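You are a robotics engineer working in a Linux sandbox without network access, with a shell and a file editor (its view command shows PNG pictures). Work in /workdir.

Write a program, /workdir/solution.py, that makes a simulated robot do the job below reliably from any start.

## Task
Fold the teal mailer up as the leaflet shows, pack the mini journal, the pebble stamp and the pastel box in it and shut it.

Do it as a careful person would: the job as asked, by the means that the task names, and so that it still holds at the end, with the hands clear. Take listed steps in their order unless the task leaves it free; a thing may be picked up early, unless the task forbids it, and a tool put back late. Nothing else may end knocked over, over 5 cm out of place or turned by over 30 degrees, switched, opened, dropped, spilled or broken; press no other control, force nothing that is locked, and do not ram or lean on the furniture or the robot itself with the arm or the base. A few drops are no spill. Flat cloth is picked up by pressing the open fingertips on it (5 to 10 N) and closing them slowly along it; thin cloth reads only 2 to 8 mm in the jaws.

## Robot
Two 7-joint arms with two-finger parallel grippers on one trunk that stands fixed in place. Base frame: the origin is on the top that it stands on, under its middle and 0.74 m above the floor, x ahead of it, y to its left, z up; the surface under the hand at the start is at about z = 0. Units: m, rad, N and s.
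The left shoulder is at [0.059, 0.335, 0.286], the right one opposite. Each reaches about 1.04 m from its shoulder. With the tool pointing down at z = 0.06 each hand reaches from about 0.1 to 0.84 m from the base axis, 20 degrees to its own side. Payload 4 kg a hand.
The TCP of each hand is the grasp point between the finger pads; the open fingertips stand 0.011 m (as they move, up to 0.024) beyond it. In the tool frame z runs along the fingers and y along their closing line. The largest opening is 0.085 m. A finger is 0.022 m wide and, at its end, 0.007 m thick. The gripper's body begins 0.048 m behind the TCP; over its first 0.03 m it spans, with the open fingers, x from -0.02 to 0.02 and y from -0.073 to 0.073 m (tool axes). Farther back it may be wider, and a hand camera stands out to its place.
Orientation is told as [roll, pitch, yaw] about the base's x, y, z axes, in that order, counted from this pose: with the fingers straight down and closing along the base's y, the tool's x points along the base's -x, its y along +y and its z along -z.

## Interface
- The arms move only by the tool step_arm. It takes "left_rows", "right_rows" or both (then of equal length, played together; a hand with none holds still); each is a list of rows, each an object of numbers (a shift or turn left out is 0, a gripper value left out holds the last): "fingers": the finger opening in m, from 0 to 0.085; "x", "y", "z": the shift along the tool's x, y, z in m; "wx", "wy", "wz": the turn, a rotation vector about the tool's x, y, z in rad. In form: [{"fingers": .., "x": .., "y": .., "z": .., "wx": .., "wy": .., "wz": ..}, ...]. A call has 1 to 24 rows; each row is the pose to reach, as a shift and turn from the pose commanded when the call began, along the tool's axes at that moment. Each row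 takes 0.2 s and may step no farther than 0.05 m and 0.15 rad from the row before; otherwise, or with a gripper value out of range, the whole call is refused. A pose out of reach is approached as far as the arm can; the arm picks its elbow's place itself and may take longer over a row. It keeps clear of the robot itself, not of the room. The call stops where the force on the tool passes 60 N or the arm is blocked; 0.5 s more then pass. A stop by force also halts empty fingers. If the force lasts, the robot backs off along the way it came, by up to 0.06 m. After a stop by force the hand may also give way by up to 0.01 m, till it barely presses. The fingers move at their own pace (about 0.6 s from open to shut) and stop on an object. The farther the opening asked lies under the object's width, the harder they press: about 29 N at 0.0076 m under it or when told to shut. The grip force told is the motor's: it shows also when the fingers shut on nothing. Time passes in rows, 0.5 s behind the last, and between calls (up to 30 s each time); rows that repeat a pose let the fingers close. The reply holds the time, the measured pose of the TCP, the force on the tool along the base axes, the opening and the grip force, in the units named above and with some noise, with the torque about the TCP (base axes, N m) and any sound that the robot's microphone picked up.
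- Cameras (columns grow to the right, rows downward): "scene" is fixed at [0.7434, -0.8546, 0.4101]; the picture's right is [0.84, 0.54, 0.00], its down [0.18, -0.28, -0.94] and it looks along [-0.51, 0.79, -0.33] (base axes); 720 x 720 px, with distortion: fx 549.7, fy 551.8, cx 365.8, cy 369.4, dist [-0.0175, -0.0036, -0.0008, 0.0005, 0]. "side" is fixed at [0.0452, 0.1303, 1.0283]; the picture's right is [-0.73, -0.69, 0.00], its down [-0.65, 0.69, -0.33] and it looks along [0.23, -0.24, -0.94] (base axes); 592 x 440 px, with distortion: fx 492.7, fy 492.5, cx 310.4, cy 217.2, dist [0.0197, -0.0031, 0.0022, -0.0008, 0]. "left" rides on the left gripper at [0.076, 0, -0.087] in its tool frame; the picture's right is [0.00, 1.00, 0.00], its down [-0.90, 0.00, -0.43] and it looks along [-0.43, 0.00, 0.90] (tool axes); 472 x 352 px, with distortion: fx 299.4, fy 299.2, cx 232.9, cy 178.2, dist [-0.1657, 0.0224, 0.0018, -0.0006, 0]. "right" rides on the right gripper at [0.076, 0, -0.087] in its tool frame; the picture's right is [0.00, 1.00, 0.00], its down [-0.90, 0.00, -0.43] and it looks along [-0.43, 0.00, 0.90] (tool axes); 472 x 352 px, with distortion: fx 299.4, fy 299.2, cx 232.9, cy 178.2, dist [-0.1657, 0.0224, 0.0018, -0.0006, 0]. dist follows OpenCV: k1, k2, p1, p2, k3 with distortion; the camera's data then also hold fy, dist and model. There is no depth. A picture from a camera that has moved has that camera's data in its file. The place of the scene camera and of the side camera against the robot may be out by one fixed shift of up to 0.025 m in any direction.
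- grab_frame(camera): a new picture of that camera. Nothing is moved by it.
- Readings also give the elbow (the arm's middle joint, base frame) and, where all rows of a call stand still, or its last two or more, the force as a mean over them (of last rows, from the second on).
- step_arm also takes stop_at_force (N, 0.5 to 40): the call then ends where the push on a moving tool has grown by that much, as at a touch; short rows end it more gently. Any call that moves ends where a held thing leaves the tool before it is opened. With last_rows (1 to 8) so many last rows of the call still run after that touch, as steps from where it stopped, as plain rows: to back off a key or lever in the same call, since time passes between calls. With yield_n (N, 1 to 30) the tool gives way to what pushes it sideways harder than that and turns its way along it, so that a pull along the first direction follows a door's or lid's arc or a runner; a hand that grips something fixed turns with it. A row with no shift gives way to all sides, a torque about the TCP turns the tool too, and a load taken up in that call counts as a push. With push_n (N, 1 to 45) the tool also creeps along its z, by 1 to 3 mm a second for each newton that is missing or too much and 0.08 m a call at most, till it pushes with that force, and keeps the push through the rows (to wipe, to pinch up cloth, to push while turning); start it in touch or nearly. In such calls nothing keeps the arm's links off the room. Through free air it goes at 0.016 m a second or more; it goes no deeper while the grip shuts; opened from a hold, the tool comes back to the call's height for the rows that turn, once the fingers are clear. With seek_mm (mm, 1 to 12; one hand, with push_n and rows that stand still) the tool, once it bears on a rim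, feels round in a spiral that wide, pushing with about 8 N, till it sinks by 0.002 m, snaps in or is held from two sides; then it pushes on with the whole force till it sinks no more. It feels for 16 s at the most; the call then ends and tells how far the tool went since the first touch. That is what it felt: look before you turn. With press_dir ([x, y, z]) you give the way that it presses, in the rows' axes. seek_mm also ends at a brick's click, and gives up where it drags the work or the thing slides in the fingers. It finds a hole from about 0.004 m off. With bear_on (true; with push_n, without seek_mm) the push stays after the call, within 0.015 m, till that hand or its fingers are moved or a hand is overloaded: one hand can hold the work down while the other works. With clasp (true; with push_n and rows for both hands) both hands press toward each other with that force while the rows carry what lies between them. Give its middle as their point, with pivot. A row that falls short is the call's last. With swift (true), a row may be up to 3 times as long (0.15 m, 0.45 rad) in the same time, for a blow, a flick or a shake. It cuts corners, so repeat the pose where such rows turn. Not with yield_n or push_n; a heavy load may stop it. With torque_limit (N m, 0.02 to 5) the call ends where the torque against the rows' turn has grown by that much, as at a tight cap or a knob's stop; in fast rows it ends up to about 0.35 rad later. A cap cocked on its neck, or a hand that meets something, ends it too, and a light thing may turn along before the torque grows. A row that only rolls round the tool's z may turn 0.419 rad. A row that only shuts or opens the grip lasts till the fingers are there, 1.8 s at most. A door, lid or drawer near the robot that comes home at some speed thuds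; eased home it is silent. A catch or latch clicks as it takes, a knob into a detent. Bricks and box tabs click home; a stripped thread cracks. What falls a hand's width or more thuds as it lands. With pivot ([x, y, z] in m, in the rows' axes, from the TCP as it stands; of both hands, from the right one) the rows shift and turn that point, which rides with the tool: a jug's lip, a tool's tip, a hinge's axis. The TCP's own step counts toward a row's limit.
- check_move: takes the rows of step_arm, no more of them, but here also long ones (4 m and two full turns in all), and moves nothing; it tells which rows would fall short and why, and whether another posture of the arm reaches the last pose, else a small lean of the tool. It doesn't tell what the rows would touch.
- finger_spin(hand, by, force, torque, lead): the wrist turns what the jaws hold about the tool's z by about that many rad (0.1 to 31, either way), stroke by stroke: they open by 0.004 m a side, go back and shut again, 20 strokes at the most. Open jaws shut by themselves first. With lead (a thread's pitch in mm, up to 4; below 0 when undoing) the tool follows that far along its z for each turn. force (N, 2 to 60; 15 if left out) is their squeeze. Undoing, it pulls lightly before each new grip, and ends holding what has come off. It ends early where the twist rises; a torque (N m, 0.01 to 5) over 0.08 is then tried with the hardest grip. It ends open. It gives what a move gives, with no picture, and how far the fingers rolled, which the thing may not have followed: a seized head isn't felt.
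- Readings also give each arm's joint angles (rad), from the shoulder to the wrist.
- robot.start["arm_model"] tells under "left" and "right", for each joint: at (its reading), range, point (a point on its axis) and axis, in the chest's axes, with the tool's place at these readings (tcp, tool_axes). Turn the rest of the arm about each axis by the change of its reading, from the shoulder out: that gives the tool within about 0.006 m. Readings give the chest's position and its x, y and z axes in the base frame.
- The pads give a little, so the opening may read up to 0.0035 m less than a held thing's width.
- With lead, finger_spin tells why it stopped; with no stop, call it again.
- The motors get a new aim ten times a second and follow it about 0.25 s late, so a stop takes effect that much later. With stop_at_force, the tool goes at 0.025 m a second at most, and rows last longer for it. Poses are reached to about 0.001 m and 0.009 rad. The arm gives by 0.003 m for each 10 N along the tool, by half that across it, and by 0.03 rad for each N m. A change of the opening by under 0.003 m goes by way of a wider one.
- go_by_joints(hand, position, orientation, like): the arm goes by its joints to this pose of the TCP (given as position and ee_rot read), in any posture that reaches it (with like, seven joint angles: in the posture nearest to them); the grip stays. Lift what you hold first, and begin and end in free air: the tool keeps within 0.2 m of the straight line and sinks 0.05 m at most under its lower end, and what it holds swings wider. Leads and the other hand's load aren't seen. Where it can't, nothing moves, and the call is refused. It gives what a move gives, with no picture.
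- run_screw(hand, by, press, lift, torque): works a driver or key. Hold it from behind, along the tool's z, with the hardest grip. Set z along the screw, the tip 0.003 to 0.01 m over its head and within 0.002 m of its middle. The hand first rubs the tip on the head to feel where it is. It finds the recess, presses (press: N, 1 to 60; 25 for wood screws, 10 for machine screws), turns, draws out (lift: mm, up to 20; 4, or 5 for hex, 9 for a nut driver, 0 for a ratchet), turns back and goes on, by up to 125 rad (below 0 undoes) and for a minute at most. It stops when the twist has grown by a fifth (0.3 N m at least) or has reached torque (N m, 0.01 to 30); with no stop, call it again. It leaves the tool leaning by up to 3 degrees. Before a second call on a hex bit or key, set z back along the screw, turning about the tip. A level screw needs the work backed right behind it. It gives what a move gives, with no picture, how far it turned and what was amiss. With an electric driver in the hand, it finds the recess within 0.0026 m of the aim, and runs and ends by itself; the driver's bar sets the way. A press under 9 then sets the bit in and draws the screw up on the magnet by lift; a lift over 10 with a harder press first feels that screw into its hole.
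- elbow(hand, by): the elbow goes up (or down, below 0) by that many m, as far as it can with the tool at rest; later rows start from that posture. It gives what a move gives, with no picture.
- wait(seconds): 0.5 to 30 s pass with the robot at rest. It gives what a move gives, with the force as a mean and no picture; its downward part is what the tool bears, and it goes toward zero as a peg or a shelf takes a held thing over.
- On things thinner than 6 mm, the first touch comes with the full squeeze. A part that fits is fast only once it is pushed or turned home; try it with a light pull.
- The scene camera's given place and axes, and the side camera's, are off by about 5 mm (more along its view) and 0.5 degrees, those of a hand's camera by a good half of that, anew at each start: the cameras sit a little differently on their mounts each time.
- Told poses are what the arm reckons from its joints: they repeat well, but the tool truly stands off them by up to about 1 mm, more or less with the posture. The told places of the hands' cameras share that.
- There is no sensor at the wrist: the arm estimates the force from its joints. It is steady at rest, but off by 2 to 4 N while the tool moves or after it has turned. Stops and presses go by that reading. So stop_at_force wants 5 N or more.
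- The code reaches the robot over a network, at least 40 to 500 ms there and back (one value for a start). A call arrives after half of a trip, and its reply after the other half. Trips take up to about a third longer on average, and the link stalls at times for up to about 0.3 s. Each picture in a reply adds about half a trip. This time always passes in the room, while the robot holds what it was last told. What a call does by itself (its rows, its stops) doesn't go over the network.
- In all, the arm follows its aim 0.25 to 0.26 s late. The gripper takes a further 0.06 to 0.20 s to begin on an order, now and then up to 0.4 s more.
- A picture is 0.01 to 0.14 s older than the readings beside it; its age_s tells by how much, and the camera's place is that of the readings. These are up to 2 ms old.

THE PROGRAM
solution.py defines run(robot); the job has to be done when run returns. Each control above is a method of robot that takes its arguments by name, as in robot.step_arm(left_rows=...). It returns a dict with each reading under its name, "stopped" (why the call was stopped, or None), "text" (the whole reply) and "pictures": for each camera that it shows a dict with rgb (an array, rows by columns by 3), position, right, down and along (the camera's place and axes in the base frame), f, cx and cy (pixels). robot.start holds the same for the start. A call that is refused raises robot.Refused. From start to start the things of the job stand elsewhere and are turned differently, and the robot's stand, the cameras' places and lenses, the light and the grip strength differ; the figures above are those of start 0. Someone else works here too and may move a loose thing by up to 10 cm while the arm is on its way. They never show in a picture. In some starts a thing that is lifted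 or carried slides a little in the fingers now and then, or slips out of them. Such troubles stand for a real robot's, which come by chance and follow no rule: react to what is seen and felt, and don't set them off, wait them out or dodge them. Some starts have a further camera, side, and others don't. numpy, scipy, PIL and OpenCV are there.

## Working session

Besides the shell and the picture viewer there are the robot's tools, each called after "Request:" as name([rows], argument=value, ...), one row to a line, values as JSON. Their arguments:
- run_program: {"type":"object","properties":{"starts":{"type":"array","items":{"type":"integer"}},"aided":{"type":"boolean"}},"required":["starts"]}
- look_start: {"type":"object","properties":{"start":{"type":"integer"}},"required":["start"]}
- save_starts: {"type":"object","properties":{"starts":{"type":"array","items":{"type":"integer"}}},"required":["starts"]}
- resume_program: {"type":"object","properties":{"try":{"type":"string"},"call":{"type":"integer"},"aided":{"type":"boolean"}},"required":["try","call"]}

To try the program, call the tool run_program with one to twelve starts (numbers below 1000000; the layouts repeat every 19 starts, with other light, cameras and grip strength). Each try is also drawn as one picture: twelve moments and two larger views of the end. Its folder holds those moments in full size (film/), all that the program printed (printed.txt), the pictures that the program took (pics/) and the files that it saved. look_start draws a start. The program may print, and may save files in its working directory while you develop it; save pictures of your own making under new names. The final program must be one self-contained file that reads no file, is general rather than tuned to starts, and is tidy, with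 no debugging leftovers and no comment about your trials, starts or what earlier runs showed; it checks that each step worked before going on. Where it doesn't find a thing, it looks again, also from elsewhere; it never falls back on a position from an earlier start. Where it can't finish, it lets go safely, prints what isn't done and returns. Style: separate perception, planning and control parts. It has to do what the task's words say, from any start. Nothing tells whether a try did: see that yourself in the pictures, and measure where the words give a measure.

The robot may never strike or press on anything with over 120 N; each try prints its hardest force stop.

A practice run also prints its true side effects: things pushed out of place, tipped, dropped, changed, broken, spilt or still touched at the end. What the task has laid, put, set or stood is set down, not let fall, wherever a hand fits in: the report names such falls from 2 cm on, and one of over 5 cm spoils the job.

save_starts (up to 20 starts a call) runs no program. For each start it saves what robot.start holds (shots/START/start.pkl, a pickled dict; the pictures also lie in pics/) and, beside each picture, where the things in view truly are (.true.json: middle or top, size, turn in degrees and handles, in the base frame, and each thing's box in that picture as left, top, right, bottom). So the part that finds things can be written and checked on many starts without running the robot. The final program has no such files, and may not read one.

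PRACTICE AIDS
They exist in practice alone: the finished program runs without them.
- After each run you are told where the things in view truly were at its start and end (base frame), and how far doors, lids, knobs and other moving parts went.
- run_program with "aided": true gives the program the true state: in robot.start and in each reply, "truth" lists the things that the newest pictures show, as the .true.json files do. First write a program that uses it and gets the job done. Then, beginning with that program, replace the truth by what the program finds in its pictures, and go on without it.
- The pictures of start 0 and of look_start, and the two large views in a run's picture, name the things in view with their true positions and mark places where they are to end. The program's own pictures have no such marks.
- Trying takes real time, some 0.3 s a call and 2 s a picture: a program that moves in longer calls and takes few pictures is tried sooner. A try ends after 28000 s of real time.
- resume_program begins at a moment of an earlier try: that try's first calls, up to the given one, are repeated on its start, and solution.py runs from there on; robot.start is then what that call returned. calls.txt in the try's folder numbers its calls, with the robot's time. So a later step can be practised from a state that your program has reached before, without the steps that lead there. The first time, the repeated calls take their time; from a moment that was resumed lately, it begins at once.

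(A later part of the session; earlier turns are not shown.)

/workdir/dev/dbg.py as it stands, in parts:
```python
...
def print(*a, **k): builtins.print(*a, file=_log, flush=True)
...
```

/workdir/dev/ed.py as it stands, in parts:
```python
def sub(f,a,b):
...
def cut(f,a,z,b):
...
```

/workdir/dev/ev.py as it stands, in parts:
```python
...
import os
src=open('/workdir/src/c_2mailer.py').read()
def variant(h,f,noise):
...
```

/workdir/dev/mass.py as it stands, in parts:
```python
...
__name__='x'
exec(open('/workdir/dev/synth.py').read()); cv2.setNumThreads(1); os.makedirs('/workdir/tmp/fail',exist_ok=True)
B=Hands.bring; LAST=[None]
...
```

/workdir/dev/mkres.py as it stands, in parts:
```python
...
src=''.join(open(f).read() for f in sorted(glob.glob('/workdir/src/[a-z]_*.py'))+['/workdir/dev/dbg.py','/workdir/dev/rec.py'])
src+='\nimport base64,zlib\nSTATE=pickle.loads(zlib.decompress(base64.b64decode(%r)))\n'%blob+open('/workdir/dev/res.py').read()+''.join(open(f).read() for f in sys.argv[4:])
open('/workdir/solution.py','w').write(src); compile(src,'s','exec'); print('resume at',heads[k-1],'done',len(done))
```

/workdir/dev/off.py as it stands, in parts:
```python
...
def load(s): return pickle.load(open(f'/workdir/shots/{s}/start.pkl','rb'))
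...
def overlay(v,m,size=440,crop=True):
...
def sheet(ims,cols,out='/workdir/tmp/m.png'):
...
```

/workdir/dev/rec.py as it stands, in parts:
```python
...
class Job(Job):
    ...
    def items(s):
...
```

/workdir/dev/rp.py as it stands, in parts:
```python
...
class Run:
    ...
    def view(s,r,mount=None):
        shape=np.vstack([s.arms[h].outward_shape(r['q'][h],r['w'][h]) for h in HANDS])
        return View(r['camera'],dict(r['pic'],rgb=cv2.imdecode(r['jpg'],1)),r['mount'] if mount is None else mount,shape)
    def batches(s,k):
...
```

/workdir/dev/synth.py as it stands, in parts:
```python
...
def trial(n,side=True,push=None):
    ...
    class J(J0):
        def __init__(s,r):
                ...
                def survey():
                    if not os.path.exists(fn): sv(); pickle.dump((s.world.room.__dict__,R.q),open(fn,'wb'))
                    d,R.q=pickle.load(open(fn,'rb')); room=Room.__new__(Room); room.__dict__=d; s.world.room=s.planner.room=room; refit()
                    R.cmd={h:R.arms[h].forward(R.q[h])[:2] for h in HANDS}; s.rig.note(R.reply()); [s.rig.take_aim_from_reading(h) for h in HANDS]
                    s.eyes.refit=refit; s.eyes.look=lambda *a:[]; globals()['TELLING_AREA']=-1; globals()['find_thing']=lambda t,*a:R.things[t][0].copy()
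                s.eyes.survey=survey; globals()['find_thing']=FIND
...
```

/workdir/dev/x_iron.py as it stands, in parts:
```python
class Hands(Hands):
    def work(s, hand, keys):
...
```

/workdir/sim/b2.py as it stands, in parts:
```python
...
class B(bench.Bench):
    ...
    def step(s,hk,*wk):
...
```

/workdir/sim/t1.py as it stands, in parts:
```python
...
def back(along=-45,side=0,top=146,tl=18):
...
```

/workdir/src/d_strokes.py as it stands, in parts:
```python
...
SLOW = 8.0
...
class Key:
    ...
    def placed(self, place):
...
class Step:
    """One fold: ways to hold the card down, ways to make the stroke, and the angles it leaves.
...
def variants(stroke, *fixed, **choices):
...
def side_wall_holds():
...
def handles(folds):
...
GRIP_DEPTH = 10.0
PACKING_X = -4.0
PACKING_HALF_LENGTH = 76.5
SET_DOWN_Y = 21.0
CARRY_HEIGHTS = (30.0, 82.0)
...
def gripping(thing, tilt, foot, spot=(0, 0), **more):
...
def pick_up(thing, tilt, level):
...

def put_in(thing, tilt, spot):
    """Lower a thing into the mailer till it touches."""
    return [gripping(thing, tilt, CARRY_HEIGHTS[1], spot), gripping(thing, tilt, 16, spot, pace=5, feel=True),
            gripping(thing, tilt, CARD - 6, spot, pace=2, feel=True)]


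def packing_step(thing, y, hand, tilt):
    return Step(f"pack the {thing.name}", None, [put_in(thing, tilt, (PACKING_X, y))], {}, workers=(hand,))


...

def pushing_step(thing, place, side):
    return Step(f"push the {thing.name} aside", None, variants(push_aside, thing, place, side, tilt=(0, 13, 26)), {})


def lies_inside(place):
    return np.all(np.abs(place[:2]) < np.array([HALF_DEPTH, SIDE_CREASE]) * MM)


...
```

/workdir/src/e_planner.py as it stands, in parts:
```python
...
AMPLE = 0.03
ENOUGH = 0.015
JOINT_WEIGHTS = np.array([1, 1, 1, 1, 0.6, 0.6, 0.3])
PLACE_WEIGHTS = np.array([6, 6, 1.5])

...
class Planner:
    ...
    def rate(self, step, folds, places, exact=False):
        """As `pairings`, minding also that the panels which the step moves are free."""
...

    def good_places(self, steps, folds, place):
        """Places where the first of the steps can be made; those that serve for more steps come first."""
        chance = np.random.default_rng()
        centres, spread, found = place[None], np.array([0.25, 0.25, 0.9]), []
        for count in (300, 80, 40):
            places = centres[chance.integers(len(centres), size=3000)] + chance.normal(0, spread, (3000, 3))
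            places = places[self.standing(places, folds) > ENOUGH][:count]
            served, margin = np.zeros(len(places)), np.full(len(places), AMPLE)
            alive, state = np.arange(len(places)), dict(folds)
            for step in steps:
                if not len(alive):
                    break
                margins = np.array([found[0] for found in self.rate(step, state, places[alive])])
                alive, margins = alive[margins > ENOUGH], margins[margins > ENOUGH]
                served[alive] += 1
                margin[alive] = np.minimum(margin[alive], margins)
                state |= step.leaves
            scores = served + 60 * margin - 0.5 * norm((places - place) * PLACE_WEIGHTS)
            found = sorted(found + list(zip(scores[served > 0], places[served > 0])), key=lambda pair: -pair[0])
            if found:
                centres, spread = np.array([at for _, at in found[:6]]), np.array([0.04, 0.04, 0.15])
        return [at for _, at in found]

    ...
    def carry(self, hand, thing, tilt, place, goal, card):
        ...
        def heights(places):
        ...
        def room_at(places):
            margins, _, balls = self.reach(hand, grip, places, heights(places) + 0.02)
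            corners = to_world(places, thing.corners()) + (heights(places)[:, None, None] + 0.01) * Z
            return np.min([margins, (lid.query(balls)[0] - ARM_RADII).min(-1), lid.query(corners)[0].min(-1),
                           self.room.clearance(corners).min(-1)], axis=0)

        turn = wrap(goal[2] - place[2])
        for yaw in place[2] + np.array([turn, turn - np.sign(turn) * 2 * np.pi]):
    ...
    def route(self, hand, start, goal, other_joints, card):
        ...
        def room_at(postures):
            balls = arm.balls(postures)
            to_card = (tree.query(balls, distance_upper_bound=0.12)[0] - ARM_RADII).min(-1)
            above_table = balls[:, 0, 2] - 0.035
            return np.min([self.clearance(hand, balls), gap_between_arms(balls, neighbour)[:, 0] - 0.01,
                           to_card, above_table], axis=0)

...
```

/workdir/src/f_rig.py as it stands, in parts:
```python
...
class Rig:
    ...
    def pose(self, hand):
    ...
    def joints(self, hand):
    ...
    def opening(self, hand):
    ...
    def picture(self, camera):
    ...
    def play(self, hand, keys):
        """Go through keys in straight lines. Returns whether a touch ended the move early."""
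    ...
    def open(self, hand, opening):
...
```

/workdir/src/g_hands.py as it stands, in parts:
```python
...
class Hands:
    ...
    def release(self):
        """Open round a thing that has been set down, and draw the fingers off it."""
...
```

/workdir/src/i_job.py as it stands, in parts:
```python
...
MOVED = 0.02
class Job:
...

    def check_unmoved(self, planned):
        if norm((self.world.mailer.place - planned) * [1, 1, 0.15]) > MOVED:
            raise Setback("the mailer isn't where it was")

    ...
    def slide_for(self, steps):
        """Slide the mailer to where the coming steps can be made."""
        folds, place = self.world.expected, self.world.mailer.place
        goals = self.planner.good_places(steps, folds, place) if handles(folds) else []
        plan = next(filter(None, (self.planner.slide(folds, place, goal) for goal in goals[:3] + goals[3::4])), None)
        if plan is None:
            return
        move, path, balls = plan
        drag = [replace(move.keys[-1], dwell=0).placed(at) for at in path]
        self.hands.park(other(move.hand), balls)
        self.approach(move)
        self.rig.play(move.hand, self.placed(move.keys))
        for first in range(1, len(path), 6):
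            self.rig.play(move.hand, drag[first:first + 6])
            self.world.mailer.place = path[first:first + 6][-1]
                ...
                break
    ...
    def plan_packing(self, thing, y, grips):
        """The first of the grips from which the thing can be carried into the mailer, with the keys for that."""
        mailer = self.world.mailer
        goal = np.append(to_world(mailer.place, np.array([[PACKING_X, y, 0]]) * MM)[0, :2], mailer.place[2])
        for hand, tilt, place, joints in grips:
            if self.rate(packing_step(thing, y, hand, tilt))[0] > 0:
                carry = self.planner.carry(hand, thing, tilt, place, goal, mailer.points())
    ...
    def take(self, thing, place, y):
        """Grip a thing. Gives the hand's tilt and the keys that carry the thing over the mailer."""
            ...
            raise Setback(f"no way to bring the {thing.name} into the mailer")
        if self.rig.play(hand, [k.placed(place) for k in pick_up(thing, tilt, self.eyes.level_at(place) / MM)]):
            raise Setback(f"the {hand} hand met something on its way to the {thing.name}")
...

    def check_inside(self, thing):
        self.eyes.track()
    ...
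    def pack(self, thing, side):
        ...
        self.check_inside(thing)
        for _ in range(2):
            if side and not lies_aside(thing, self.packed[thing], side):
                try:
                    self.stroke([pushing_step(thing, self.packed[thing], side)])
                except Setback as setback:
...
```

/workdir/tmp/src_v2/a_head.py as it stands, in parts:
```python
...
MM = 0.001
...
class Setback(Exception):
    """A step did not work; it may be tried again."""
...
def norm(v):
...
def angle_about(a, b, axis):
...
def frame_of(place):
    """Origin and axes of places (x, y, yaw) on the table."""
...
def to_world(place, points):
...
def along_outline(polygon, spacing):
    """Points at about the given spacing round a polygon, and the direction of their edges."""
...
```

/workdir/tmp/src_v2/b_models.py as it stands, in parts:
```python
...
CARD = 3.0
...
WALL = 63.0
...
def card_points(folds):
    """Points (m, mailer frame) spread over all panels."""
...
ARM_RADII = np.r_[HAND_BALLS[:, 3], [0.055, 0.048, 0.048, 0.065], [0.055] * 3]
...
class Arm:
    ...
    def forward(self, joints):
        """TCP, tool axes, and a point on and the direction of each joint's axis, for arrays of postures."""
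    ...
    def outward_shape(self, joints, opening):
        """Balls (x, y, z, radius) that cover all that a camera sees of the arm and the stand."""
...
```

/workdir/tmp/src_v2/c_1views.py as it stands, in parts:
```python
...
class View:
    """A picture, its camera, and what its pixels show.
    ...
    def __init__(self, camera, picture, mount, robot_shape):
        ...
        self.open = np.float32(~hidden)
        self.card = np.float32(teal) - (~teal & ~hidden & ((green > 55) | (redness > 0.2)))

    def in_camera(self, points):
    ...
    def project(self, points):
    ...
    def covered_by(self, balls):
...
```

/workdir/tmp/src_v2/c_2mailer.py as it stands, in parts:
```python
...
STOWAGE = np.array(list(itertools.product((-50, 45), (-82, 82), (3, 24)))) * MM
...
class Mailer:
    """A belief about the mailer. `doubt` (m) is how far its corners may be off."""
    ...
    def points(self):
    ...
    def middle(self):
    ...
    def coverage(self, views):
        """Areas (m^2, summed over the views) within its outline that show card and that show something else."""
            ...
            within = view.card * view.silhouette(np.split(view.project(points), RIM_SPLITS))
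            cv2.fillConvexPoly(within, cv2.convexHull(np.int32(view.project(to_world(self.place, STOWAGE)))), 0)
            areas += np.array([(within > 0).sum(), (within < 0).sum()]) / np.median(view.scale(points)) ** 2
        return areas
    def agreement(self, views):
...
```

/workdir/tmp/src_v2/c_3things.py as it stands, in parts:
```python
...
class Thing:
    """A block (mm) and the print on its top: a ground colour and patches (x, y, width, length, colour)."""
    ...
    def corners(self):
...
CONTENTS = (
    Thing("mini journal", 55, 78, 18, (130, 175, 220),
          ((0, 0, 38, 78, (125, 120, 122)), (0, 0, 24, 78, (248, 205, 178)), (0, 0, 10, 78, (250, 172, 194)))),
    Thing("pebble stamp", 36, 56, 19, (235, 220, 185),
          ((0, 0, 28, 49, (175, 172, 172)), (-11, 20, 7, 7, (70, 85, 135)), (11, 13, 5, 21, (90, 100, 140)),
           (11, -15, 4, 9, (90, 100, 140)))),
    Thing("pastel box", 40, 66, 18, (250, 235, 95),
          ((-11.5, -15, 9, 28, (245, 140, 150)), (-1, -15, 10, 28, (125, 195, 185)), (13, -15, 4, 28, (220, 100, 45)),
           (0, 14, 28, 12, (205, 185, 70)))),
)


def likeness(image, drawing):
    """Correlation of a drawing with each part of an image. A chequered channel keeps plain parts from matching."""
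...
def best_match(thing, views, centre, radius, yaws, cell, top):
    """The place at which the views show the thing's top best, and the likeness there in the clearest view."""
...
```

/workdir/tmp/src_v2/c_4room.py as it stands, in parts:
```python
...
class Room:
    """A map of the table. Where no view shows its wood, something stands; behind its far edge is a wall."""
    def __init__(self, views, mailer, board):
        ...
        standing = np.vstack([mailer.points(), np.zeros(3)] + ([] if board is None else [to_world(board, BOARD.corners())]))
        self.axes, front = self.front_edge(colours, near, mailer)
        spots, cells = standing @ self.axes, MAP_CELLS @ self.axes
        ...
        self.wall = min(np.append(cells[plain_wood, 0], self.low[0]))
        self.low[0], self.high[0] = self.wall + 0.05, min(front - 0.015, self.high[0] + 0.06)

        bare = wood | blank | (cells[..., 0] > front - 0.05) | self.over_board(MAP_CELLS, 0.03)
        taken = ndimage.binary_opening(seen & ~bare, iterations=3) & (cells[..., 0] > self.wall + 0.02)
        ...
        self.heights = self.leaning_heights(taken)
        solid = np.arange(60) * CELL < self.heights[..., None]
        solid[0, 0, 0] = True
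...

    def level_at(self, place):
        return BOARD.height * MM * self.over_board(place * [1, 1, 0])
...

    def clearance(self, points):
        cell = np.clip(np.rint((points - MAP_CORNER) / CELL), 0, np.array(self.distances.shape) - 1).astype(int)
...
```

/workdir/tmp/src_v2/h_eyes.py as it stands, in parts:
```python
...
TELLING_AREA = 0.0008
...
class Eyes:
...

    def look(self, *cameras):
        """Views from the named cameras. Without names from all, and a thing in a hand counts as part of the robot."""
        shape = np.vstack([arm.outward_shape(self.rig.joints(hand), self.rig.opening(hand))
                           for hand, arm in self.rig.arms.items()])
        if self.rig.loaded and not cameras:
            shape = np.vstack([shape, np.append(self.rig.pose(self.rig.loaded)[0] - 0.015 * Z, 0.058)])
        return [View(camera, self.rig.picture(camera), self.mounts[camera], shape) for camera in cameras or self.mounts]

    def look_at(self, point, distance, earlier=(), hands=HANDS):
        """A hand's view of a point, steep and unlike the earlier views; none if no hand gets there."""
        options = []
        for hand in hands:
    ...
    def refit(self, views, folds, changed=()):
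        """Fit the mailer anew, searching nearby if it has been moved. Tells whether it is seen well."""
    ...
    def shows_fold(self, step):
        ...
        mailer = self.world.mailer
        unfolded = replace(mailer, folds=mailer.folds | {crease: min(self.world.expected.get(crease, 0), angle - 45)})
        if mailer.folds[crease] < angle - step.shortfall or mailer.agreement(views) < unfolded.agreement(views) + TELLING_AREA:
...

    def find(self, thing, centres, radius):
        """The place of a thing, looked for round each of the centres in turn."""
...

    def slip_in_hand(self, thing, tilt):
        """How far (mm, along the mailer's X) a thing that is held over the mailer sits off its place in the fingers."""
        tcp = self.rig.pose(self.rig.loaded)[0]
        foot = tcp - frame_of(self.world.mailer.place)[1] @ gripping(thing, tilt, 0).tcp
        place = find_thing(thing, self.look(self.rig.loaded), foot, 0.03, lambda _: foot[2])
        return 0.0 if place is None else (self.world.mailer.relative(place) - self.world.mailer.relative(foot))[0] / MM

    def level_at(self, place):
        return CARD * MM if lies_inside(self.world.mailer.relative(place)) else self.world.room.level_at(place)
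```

Request:
resume_program(try="022_start244", call=261, aided=true)

```text
start 244: the program ran to its end; ended at 1076 s after 342 calls; force stops 0; side effects: none; picture: runs/027_start244/film.png
truly, at the start (base frame, m): teal mailer middle [0.269, -0.389, 0.002], turned -31.0 degrees; mini journal middle [0.65, -0.439, 0.015], turned -7.0 degrees; teal mailer inside top [0.271, -0.386, 0.003], turned -31.0 degrees; pebble stamp middle [0.632, -0.543, 0.016], turned -16.0 degrees; pastel box middle [0.61, -0.639, 0.015], turned -8.0 degrees; teal mailer right wall top middle [0.411, -0.473, 0.002], turned to 0.0 degrees (shut 90.0, open 0.0); teal mailer right inner wall middle [0.44, -0.491, 0.002], turned to 0.0 degrees (shut 90.0, open 0.0); teal mailer right outer wall middle [0.381, -0.456, 0.002], turned to -0.0 degrees (shut 90.0, open 0.0); teal mailer right front ear middle [0.328, -0.525, 0.002], turned to -0.0 degrees (shut 90.0, open 0.0); teal mailer tuck flap middle [0.401, -0.168, 0.002], turned to -0.0 degrees (shut 90.0, open 0.0); teal mailer right back ear middle [0.417, -0.376, 0.002], turned to 0.0 degrees (shut 90.0, open 0.0); teal mailer left lid wing middle [0.264, -0.182, 0.002], turned to 0.0 degrees (shut 90.0, open 0.0); teal mailer lid middle [0.359, -0.239, 0.002], turned to -0.0 degrees (shut 90.0, open 0.0); teal mailer front wall middle [0.224, -0.464, 0.002], turned to 0.0 degrees (shut 90.0, open 0.0); leaflet middle [0.663, -0.104, 0.133], turned -39.0 degrees; teal mailer right lid wing middle [0.454, -0.295, 0.002], turned to 0.0 degrees (shut 90.0, open 0.0)
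truly, at the end (base frame, m): teal mailer middle [0.345, -0.207, 0.002], turned -68.0 degrees; mini journal middle [0.65, -0.439, 0.015], turned -7.0 degrees; teal mailer inside top [0.349, -0.205, 0.003], turned -68.0 degrees; pebble stamp middle [0.632, -0.543, 0.016], turned -16.0 degrees; pastel box middle [0.61, -0.639, 0.015], turned -8.0 degrees; teal mailer left wall top middle [0.309, -0.119, 0.064], turned to 91.3 degrees (shut 90.0, open 0.0); teal mailer tuck flap middle [0.453, -0.163, 0.178], turned to 57.8 degrees (shut 90.0, open 0.0); teal mailer left front ear middle [0.28, -0.13, 0.032], turned to 89.5 degrees (shut 90.0, open 0.0); teal mailer left inner wall middle [0.311, -0.122, 0.033], turned to 88.0 degrees (shut 90.0, open 0.0); teal mailer left outer wall middle [0.308, -0.116, 0.033], turned to 89.5 degrees (shut 90.0, open 0.0); teal mailer left back ear middle [0.34, -0.106, 0.033], turned to 89.5 degrees (shut 90.0, open 0.0); teal mailer left lid wing middle [0.383, -0.098, 0.123], turned to 91.6 degrees (shut 90.0, open 0.0); teal mailer right lid wing middle [0.447, -0.258, 0.123], turned to 92.5 degrees (shut 90.0, open 0.0); teal mailer front wall middle [0.293, -0.228, 0.033], turned to 90.1 degrees (shut 90.0, open 0.0); teal mailer lid middle [0.432, -0.172, 0.108], turned to -33.0 degrees (shut 90.0, open 0.0); teal mailer back wall middle [0.4, -0.185, 0.033], turned to 86.1 degrees (shut 90.0, open 0.0)
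truly, parts that move: teal mailer right wall top turns from 90 (shut) to 0 (open) degrees: 0 at the start, -0.2 to 98.7 on the way, 93.5 at the end; teal mailer right inner wall turns from 90 (shut) to 0 (open) degrees: 0 at the start, -0.1 to 110.2 on the way, 85.9 at the end; teal mailer right outer wall turns from 90 (shut) to 0 (open) degrees: -0 at the start, -0.2 to 90.5 on the way, 89.6 at the end; teal mailer right front ear turns from 90 (shut) to 0 (open) degrees: -0 at the start, -34.4 to 154.6 on the way, 89.5 at the end; teal mailer tuck flap turns from 90 (shut) to 0 (open) degrees: -0 at the start, -9.6 to 103.4 on the way, 57.8 at the end; teal mailer right back ear turns from 90 (shut) to 0 (open) degrees: 0 at the start, -73.3 to 150.8 on the way, 89.5 at the end; teal mailer left lid wing turns from 90 (shut) to 0 (open) degrees: 0 at the start, 0 to 155.5 on the way, 91.6 at the end; teal mailer lid turns from 90 (shut) to 0 (open) degrees: -0 at the start, -67.7 to 6.4 on the way, -33 at the end
```

```bash
cd /workdir && python3 dev/lg2.py runs/027_start244
```

```text
== runs/027_start244

#square back wall c0 m30l lbe=89 rfe=91 rbe=89 lfe=91 front=84 back=81 lid=-37 BOX 360 -306 -147.1 back=90 BOX 363 -306 -144.8 VT88 
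#square front wall c14 m30l front=89 back=86 VT90 
#prise left inner wall c29 m11l tuck=16 H39/12 .in[0 -12 3] w0 .lift[0 -2 4] w0 liw=54 VT57 
#raise left outer wall c55 m30l H36/14 liw=24 low=48 VT48 
#iron left wall top c79 m29l H37/14 P10/6 -0 lwt=56 liw=30 low=51 VT53 
#roll left inner wall c105 m29l H39/16 lfe=89 .shut[-1 0 -1] w9 .[0 1 3] w0 heard: click, click P31/20 -1 lwt=93 liw=86 low=90 BOX 366 -307 -144.7 VT89 
#prise right inner wall c135 m-1000N SLIDE from [0.367 -0.307 -2.526] BOX 341 -201 -158.2 SLID to [0.342 -0.201 -2.764] t740 m25r H37/27 BOX 342 -204 -158.1 .in[0 10 2] w0 .lift[-1 6 5] w0 < BAD0.57 1.2 3.2 0.4 riw:0/53> riw=53 BOX 342 -202 -158.2 L <0.08 1. 1. 0.1 > VT54 
#raise right outer wall c185 m29r <0.10 1.4 1.1 0.3 > H38/21 <0.10 1.8 -1.2 0.1 > <0.08 0.9 0.8 0.1 > riw=26 VT48 
#iron right wall top c209 m30r <0.08 0.7 1. 0.3 > H37/21 <0.08 0.6 0.6 0.2 > P34/13 -9 <0.08 0.5 0.9 0.4 > rwt=58 riw=30 BOX 343 -204 -158.3 VT56 
#roll right inner wall c235 m29r row=52 H40/22 .shut[0 1 -1] w9 P29/11 -10 row=90 rwt=95 riw=85 VT88 
#fold right lid wing c265 m30r H36/21 rfe=90 BOX 344 -205 -158.6 back=90 lid=-14 rlw=92 rwt=94 VT89 
#fold left lid wing c290 m13l <0.09 1.1 1.2 0.2 > H35/11 <0.10 1.1 0.8 0.2 > llw=92 lid=-12 VT91 
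#fold tuck flap c316 m29r <0.08 0.8 0.9 0.3 > <0.09 1. 1.6 0.3 > liw=88 <0.08 0.2 1. 0.2 > lwt=91 back=86 lid=-33 tuck=58 BOX 345 -207 -157.9 VT56 
#end c341 
```

```bash
cd /workdir && cat > tmp/q.py <<'EOF'
exec(open('/workdir/dev/rp.py').read())
ims=[]
for n,tag,N in (('027_start244','prise the right inner wall',4),('027_start244','fold the left lid wing',1)):
    R=Run(n)
    for k in range(len(R.files)):
        B=R.batches(k)
        if B and B[0][0]['tag']==tag:
            for r in B[N]:
                v=R.view(r); m=Mailer(r['place'],r['belief'][1]|r['folds']); print(r['camera'],m.coverage([v])); ims.append(overlay(v,m,380))
sheet(ims,4)
EOF
python3 tmp/q.py
```

```text
scene [0.01  0.002]
side [0.016 0.001]
left [0.004 0.   ]
right [0.002 0.001]
scene [0.01  0.001]
side [0.007 0.001]
left [0.012 0.001]
right [0.003 0.   ]
```

View /workdir/tmp/m.png

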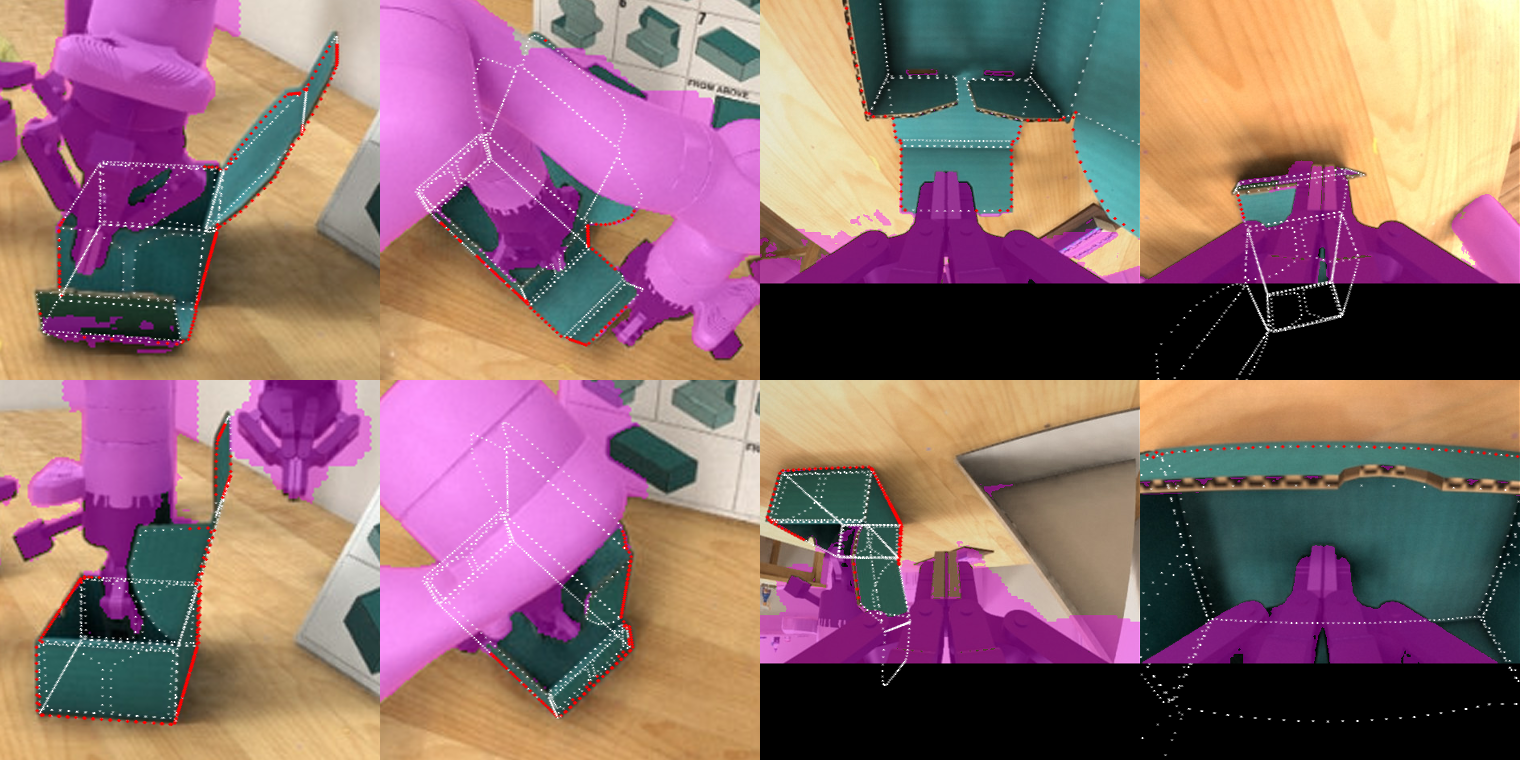

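```bash
cd /workdir && cat > tmp/e.py <<'EOF'
exec(open('/workdir/dev/ed.py').read())
# ---- perception
sub('c_1views.py','''        self.card = np.float32(teal) - (~teal & ~hidden & ((green > 55) | (redness > 0.2)))
''','''        murky = (green < np.where(redness < -0.05, 90, 55)) & (redness < 0.2)
        self.card = np.float32(teal) - ~(teal | hidden | murky)

    def overlook(self, ball):
        """Take what shows within a ball (x, y, z, radius) for something in front of the card."""
        self.card[self.covered_by(ball[None]) & (self.card < 0)] = 0
''')
sub('c_2mailer.py','''            cv2.fillConvexPoly(within, cv2.convexHull(np.int32(view.project(to_world(self.place, STOWAGE)))), 0)
            areas += np.array([(within > 0).sum(), (within < 0).sum()]) /''','''            teal = (within > 0).sum()
            cv2.fillConvexPoly(within, cv2.convexHull(np.int32(view.project(to_world(self.place, STOWAGE)))), 0)
            areas += np.array([teal, (within < 0).sum()]) /''')
cut('h_eyes.py','    def look(self, *cameras):','    def look_at(','''    def look(self, *cameras):
        """Views from the named cameras, or from all."""
        shape = np.vstack([arm.outward_shape(self.rig.joints(hand), self.rig.opening(hand))
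                           for hand, arm in self.rig.arms.items()])
        views = [View(name, self.rig.picture(name), self.mounts[name], shape) for name in cameras or self.mounts]
        if self.rig.loaded:
            for view in views:
                view.overlook(np.append(self.rig.pose(self.rig.loaded)[0] - 0.015 * Z, 0.058))
        return views

''')
cut('h_eyes.py','''        unfolded = replace(mailer''','    def find(','''        before = {name: self.world.expected.get(name, 0) for name in step.leaves}
        unfolded = replace(mailer, folds=mailer.folds | {crease: min(before[crease], angle - 45)})
        if mailer.folds[crease] >= least and mailer.agreement(views) > unfolded.agreement(views) + TELLING_AREA:
            return True
        for _ in range(2):
            views += self.look_at(mailer.middle(), 0.42, views)
        views += self.look(*self.fixed)
        self.refit(views, step.leaves, list(step.leaves))
        if self.world.mailer.folds[crease] >= least:
            return True
        self.refit(views, before, list(before))
        return False

''')
sub('h_eyes.py','''        mailer = self.world.mailer
        before =''','''        mailer, least = self.world.mailer, angle - step.shortfall
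        before =''')
cut('h_eyes.py','    def slip_in_hand(','    def level_at(','''    def slip_in_hand(self, thing, tilt):
        """How far (mm, along the mailer's X) a thing held over the mailer sits off its place in the fingers."""
        axes, yaws = frame_of(self.world.mailer.place)[1], self.world.mailer.place[2] + np.array([-1, 1]) * np.pi / 2
        foot = self.rig.pose(self.rig.loaded)[0] - axes @ gripping(thing, tilt, 0).tcp
        place, score = best_match(thing, self.look(self.rig.loaded), foot, 0.025, yaws, 2, foot[2] + thing.height * MM)
        return (place - foot)[:2] @ axes[:2, 0] / MM if score > 0.25 else 0.0

''')
cut('c_3things.py','    Thing("pebble stamp"','    Thing("pastel box"','')
sub('c_3things.py','''(205, 185, 70)))),
''','''(205, 185, 70)))),
    Thing("pebble stamp", 36, 56, 19, (235, 220, 185),
          ((0, 0, 28, 49, (175, 172, 172)), (-11, 20, 7, 7, (70, 85, 135)), (11, 13, 5, 21, (90, 100, 140)),
           (11, -15, 4, 9, (90, 100, 140)))),
''')
# ---- strokes
sub('d_strokes.py','PACKING_X = -4.0\n','PACKING_X = -4.0\nENTRY_X = 25.0\n')
cut('d_strokes.py','def put_in(','def packing_step(','''def put_in(thing, tilt, spot):
    """Bring a thing in from the front, clear of the lid's wings, and lower it till it touches."""
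    high = CARRY_HEIGHTS[1]
    return [gripping(thing, tilt, high, (ENTRY_X, spot[1])), gripping(thing, tilt, high - 6, spot, pace=SLOW),
            gripping(thing, tilt, 16, spot, pace=5, feel=True), gripping(thing, tilt, CARD - 6, spot, pace=2, feel=True)]


''')
cut('d_strokes.py','def pushing_step(','def lies_inside(','''def pushing_step(thing, place, side, held):
    strokes = variants(push_aside, thing, place, side, tilt=(0, 13, 26))
    return Step(f"push the {thing.name} aside", side_wall_holds() if held else None, strokes, {})


''')
# ---- planner
sub('e_planner.py','''            corners = to_world(places, thing.corners()) + (heights(places)[:, None, None] + 0.01) * Z
            return np.min([margins, (lid.query(balls)[0] - ARM_RADII).min(-1), lid.query(corners)[0].min(-1),
                           self.room.clearance(corners).min(-1)], axis=0)

''','''            rim = to_world(places, along_outline(thing.corners(), 0.015)[0]) + (heights(places)[:, None, None] + 0.01) * Z
            to_lid = np.minimum((lid.query(balls)[0] - ARM_RADII).min(-1), lid.query(rim)[0].min(-1))
            return np.min([margins, to_lid - 0.015, self.room.clearance(rim).min(-1)], axis=0)

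''')
sub('e_planner.py','''    def good_places(self, steps, folds, place):
        """Places where the first of the steps can be made; those that serve for more steps come first."""
        chance = np.random.default_rng()''','''    def good_places(self, steps, folds, place, things):
        """Places where the first of the steps can be made.

        Those come first that serve for more steps and keep away from the table's edge and from the things.
        """
        chance, shunned = np.random.default_rng(), cKDTree(things[:, :2])''')
sub('e_planner.py','''            scores = served + 60 * margin - 0.5 * norm((places - place) * PLACE_WEIGHTS)
''','''            elbow_room = shunned.query(to_world(places, card_points(state))[..., :2])[0].min(-1)
            ease = 60 * margin + 10 * np.minimum(elbow_room, HAND_ROOM) + 20 * np.minimum(self.room.to_edge(places), 0.13)
            scores = served + ease - 0.5 * norm((places - place) * PLACE_WEIGHTS)
''')
sub('e_planner.py','ENOUGH = 0.015\n','ENOUGH = 0.015\nHAND_ROOM = 0.11\n')
sub('e_planner.py','''                           to_card, above_table], axis=0)''','''                           0.6 * to_card, above_table], axis=0)''')
sub('c_4room.py','''    def clearance(self, points):''','''    def to_edge(self, places):
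        return self.front - places[:, :2] @ self.axes[:2, 0]

    def clearance(self, points):''')
sub('c_4room.py','self.axes, front = ','self.axes, self.front = ')
sub('c_4room.py','min(front - 0.015,','min(self.front - 0.025,')
sub('c_4room.py','> front - 0.05','> self.front - 0.05')
# ---- job
sub('i_job.py','''        goals = self.planner.good_places(steps, folds, place) if handles(folds) else []''','''        things = [at for thing, at in self.last_seen.items() if thing not in self.packed]
        if self.world.room.board is not None and len(self.packed) < len(CONTENTS):
            things += list(to_world(self.world.room.board, np.outer([-0.1, 0, 0.1], Y)))
        goals = self.planner.good_places(steps, folds, place, np.reshape(things, (-1, 3))) if handles(folds) else []''')
sub('i_job.py','np.array([[PACKING_X, y, 0]])','np.array([[ENTRY_X, y, 0]])')
sub('i_job.py','''            if self.rate(packing_step(thing, y, hand, tilt))[0] > 0:''','''            elbow_room = norm((mailer.points() - place)[:, :2]).min()
            if elbow_room > 0.75 * HAND_ROOM and self.rate(packing_step(thing, y, hand, tilt))[0] > 0:''')
cut('i_job.py','''        if self.rig.play(hand, [k.placed(place) for k in pick_up(''','    def check_inside(','''        self.hands.work(hand, [k.placed(place) for k in pick_up(thing, tilt, self.eyes.level_at(place) / MM)])
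        self.rig.loaded = hand
        return tilt, plan[1]

    def lower(self, thing, tilt, y):
        """Lower a thing that is held over the mailer. Tells whether it got down inside."""
        hand, planned = self.rig.loaded, self.world.mailer.place
        for _ in range(2):
            self.eyes.refit(self.eyes.look(), {})
            if self.moved_from(planned):
                break
            keys = self.placed(put_in(thing, tilt, (PACKING_X - self.eyes.slip_in_hand(thing, tilt), y)))
            self.rig.play(hand, keys)
            if self.rig.pose(hand)[0][2] < gripping(thing, tilt, WALL / 2).tcp[2]:
                return True
            self.rig.play(hand, keys[1::-1])
        return False

    def fetch(self, thing, place, y):
        """Bring a thing into the mailer, minding that it stays in the hand; if it doesn't go in, take it back."""
        tilt, carry = self.take(thing, place, y)
        hand = self.rig.loaded
        try:
            for part in (carry[:1], carry[1:], []):
                if abs(self.rig.opening(hand) / MM - thing.width) > 6:
                    raise Setback(f"the {thing.name} isn't in the hand")
                self.rig.play(hand, part)
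            if not self.lower(thing, tilt, y):
                self.rig.play(hand, carry[::-1])
                raise Setback(f"the {thing.name} doesn't go into the mailer")
        finally:
            self.last_seen[thing] = self.rig.pose(hand)[0]
        self.hands.release()

''')
sub('i_job.py','''    def check_unmoved(self, planned):
        if norm((self.world.mailer.place - planned) * [1, 1, 0.15]) > MOVED:
''','''    def moved_from(self, place):
        return norm((self.world.mailer.place - place) * [1, 1, 0.15]) > MOVED

    def check_unmoved(self, planned):
        if self.moved_from(planned):
''')
sub('i_job.py','''        for _ in range(2):
            if side and not lies_aside''','''        for held in (False, True, True):
            if side and not lies_aside''')
sub('i_job.py','self.packed[thing], side)])','self.packed[thing], side, held)])')
sub('dev/res.py',"    solid = np.arange(60)","    room.front = getattr(room, 'front', room.high[0] + .015)\n    solid = np.arange(60)")
sub('dev/rp.py',"        return View(r['camera'],dict(r['pic'],rgb=cv2.imdecode(r['jpg'],1)),r['mount'] if mount is None else mount,shape)",
"""        v=View(r['camera'],dict(r['pic'],rgb=cv2.imdecode(r['jpg'],1)),r['mount'] if mount is None else mount,shape); h=r.get('loaded')
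        if h: v.overlook(np.append(s.arms[h].forward(r['q'][h])[0]-.015*Z,.058))
        return v""")
sub('dev/synth.py',"s.eyes.refit=refit;","s.eyes.refit=refit; s.eyes.slip_in_hand=lambda *a:0;")
EOF
python3 tmp/e.py; rm -f tmp/room[0-9]*.pkl tmp/room_0*.pkl tmp/fail/*; cat dev/ev.py; cat dev/fake.py
cat > tmp/q.py <<'EOF'
exec(open('/workdir/dev/rp.py').read()); cv2.setNumThreads(1)
ROOMS=pickle.load(open('/workdir/dev/rooms.pkl','rb'))
for d in sorted(glob.glob('/workdir/runs/02[12]_*')):
    R=Run(d); n=int(d.split('start')[1])%19
    S=[r for b in R.batches(0) for r in b]; first=R.batches(1)[0]; mounts={r['camera']:r['mount'] for r in S+first}
    views=[R.view(r,mounts[r['camera']]) for r in S]; m=Mailer(*first[0]['belief'],0.0005)
    rm=Room(views,m,ROOMS[n]['board']); T=ROOMS[n]; o=m.place*[1,1,0]
    print(d[-12:],n,'edge from mailer: seen %.0f, ref %.0f, angle %.1f'%(rm.to_edge(m.place[None])[0]*1000,(T['front']-o@T['ax'][:,0])*1000,np.degrees(angle_about(T['ax'][:,0],rm.axes[:,0],Z))),flush=True)
EOF
export OMP_NUM_THREADS=1 OPENBLAS_NUM_THREADS=1; (QUICK=1 nohup python3 dev/mass.py 3 > tmp/mass.txt 2>&1 &) ; python3 tmp/q.py
```

```text
"""fit errors over recorded looks: python3 dev/ev.py run... (env P = python patch expr)"""
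exec(open('/workdir/dev/rp.py').read())
import os
src=open('/workdir/src/c_2mailer.py').read()
def variant(h,f,noise):
    s=src.replace("""                normal += slopes.T * weights @ slopes
                pull += slopes.T * weights @ offsets
""","""                shared = directions.T * weights
                slip = %r if view.camera in HANDS else %r
                weights = np.diag(weights) - shared.T @ np.linalg.solve(shared @ directions + np.eye(3) / slip ** 2, shared)
                normal += slopes.T @ weights @ slopes
                pull += slopes.T @ weights @ offsets
"""%(h,f)).replace('noise = 0.002 ** 2','noise = %r ** 2'%noise)
    g=dict(globals()); exec(s,g); return g['Mailer']
VAR=[variant(1e-6,1e-6,.002),variant(1e-6,.003,.002),variant(.001,.003,.002),variant(.001,.002,.001)]
for d in sys.argv[1:]:
    r=Run(d); E=[]; ev=[]
    for k in range(1,len(r.files)):
        B=[b for b in r.batches(k) if len(b)>=3]
        for b in B[-2:]:
            x=b[-1]; V=r.views(b); ex=dict(x['expected']); st=STEPS.get(x['tag']); after=st and b is B[-1]
            g=dict(x['belief'][1])
            if after: ex|=st.leaves; g|=st.leaves
            ms=[M(x['belief'][0],g).fitted(V,ex) for M in VAR]
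            E.append([np.r_[perr(m.place,x['place']),m.doubt*1000] for m in ms])
            if after:
                c=next(iter(st.leaves)); m=ms[0]; ev.append('%s:%.0f'%(short(c),1e4*(m.agreement(V)-replace(m,folds=m.folds|{c:x['expected'].get(c,0)}).agreement(V))))
    E=np.abs(np.array(E)); print(d,len(E),*ev)
    for i in range(len(VAR)): print('  ',i,'p50',np.percentile(E[:,i],50,0).round(1),'p90',np.percentile(E[:,i],90,0).round(1),'p98',np.percentile(E[:,i],98,0).round(1))
"""kinematic stand-in for the robot (optionally with the local physics)"""
import copy
class FakeRobot:
    class Refused(Exception): pass
    def __init__(s, n, world=None):
        s.start = st = load(n); s.w = world; s.t = 0; s.log = []
        s.arms = {h: Arm(st['arm_model'][h], np.array(st['chest position'])) for h in HANDS}
        s.q = {h: np.array(st[h + '_joint angles']) for h in HANDS}; s.cmd = {h: s.arms[h].forward(s.q[h])[:2] for h in HANDS}; s.g = {h: .085 for h in HANDS}; s.watch = None
        if s.w:
            for h in HANDS: s.w.jump(h, *s.cmd[h])
    def reply(s, stopped=None, text=''):
        r = {'stopped': stopped, 'text': text, 'time': s.t, 'pictures': {}}
        if s.w and s.w.sounds: r['text'] += ' sound: click'; s.w.sounds = []
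        for h in HANDS:
            p, R = s.w.pose(h) if s.w else s.cmd[h]
            r[h + '_position'] = p; r[h + '_ee_rot'] = Rotation.from_matrix(R @ TOOL_AT_REST).as_euler('xyz'); r[h + '_joint angles'] = s.q[h]
            r[h + '_gripper_width'] = s.w.width(h) if s.w else s.g[h]; r[h + '_force'] = s.w.force(h) if s.w else np.zeros(3)
        return r
    def pause(s, t):
        s.t += t
        if s.w: s.w.wait(t)
    def step_arm(s, left_rows=None, right_rows=None, stop_at_force=None):
        both = {h: r for h, r in (('left', left_rows), ('right', right_rows)) if r}; base = dict(s.cmd); n = len(list(both.values())[0]); assert 1 <= n <= 24
        for h, rows in both.items():
            v = np.array([[0] * 6] + [[r.get(k, 0) for k in ('x', 'y', 'z', 'wx', 'wy', 'wz')] for r in rows]); Rr = Rotation.from_rotvec(v[:, 3:])
            if norm(np.diff(v[:, :3], axis=0)).max() > .05 or (Rr[:-1].inv() * Rr[1:]).magnitude().max() > .15: raise s.Refused('row too long')
        for i in range(n):
            T = {}
            for h, rows in both.items():
                r = rows[i]; p, R = base[h]; p = p + R @ [r.get(k, 0) for k in 'xyz']; R = R @ rotation([r.get('w' + k, 0) for k in 'xyz'])
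                q = s.arms[h].track(s.q[h], p, R)
                if q is None: return s.reply(None, 'row %d out of reach' % (i + 1))
                s.q[h] = q; s.cmd[h] = (p, R); s.g[h] = r.get('fingers', s.g[h]); T[h] = (p, R, s.g[h])
            s.t += .2
            if s.w: s.w.row(T)
            if s.watch: s.watch(s, 'row')
        s.pause(.8); return s.reply()
    def go_by_joints(s, hand, position, orientation, like):
        q = s.arms[hand].track(like, np.array(position), Rotation.from_euler('xyz', orientation).as_matrix() @ TOOL_AT_REST)
        if q is None: raise s.Refused('cannot')
        for x in np.linspace(s.q[hand], q, int(4 + 6 * np.abs(q - s.q[hand]).max()))[1:]:
            s.q[hand] = x; s.cmd[hand] = s.arms[hand].forward(x)[:2]; s.t += .3
            if s.w: s.w.row({hand: (*s.cmd[hand], None)})
            if s.watch: s.watch(s, 'swing')
        s.pause(.8); return s.reply()
    def wait(s, seconds): s.pause(seconds + .3); return s.reply()
/021_start21 2 edge from mailer: seen 132, ref 136, angle 0.2
/021_start28 9 edge from mailer: seen 215, ref 214, angle 0.9
/021_start33 14 edge from mailer: seen 132, ref 133, angle 0.0
/021_start36 17 edge from mailer: seen 163, ref 164, angle -0.9
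022_start121 7 edge from mailer: seen 134, ref 132, angle 0.1
022_start141 8 edge from mailer: seen 122, ref 122, angle 0.3
022_start162 10 edge from mailer: seen 134, ref 149, angle 0.0
022_start182 11 edge from mailer: seen 124, ref 122, angle 0.2
022_start202 12 edge from mailer: seen 127, ref 118, angle 0.1
022_start222 13 edge from mailer: seen 185, ref 180, angle 0.4
022_start244 16 edge from mailer: seen 169, ref 169, angle 0.3
022_start265 18 edge from mailer: seen 147, ref 152, angle -0.1
/022_start38 0 edge from mailer: seen 199, ref 199, angle -0.9
/022_start58 1 edge from mailer: seen 165, ref 164, angle -0.1
/022_start79 3 edge from mailer: seen 120, ref 117, angle -0.0
/022_start99 4 edge from mailer: seen 223, ref 224, angle 0.0
```

```bash
cd /workdir; pgrep -af mass.py; cat tmp/mass.txt | cut -c1-220 | tail -80; ls tmp/fail; wc -l src/*
```

```text
   111 src/a_head.py
   216 src/b_models.py
    96 src/c_1views.py
   152 src/c_2mailer.py
   100 src/c_3things.py
    97 src/c_4room.py
   436 src/d_strokes.py
   316 src/e_planner.py
   149 src/f_rig.py
   118 src/g_hands.py
   155 src/h_eyes.py
   229 src/i_job.py
  2175 total
```

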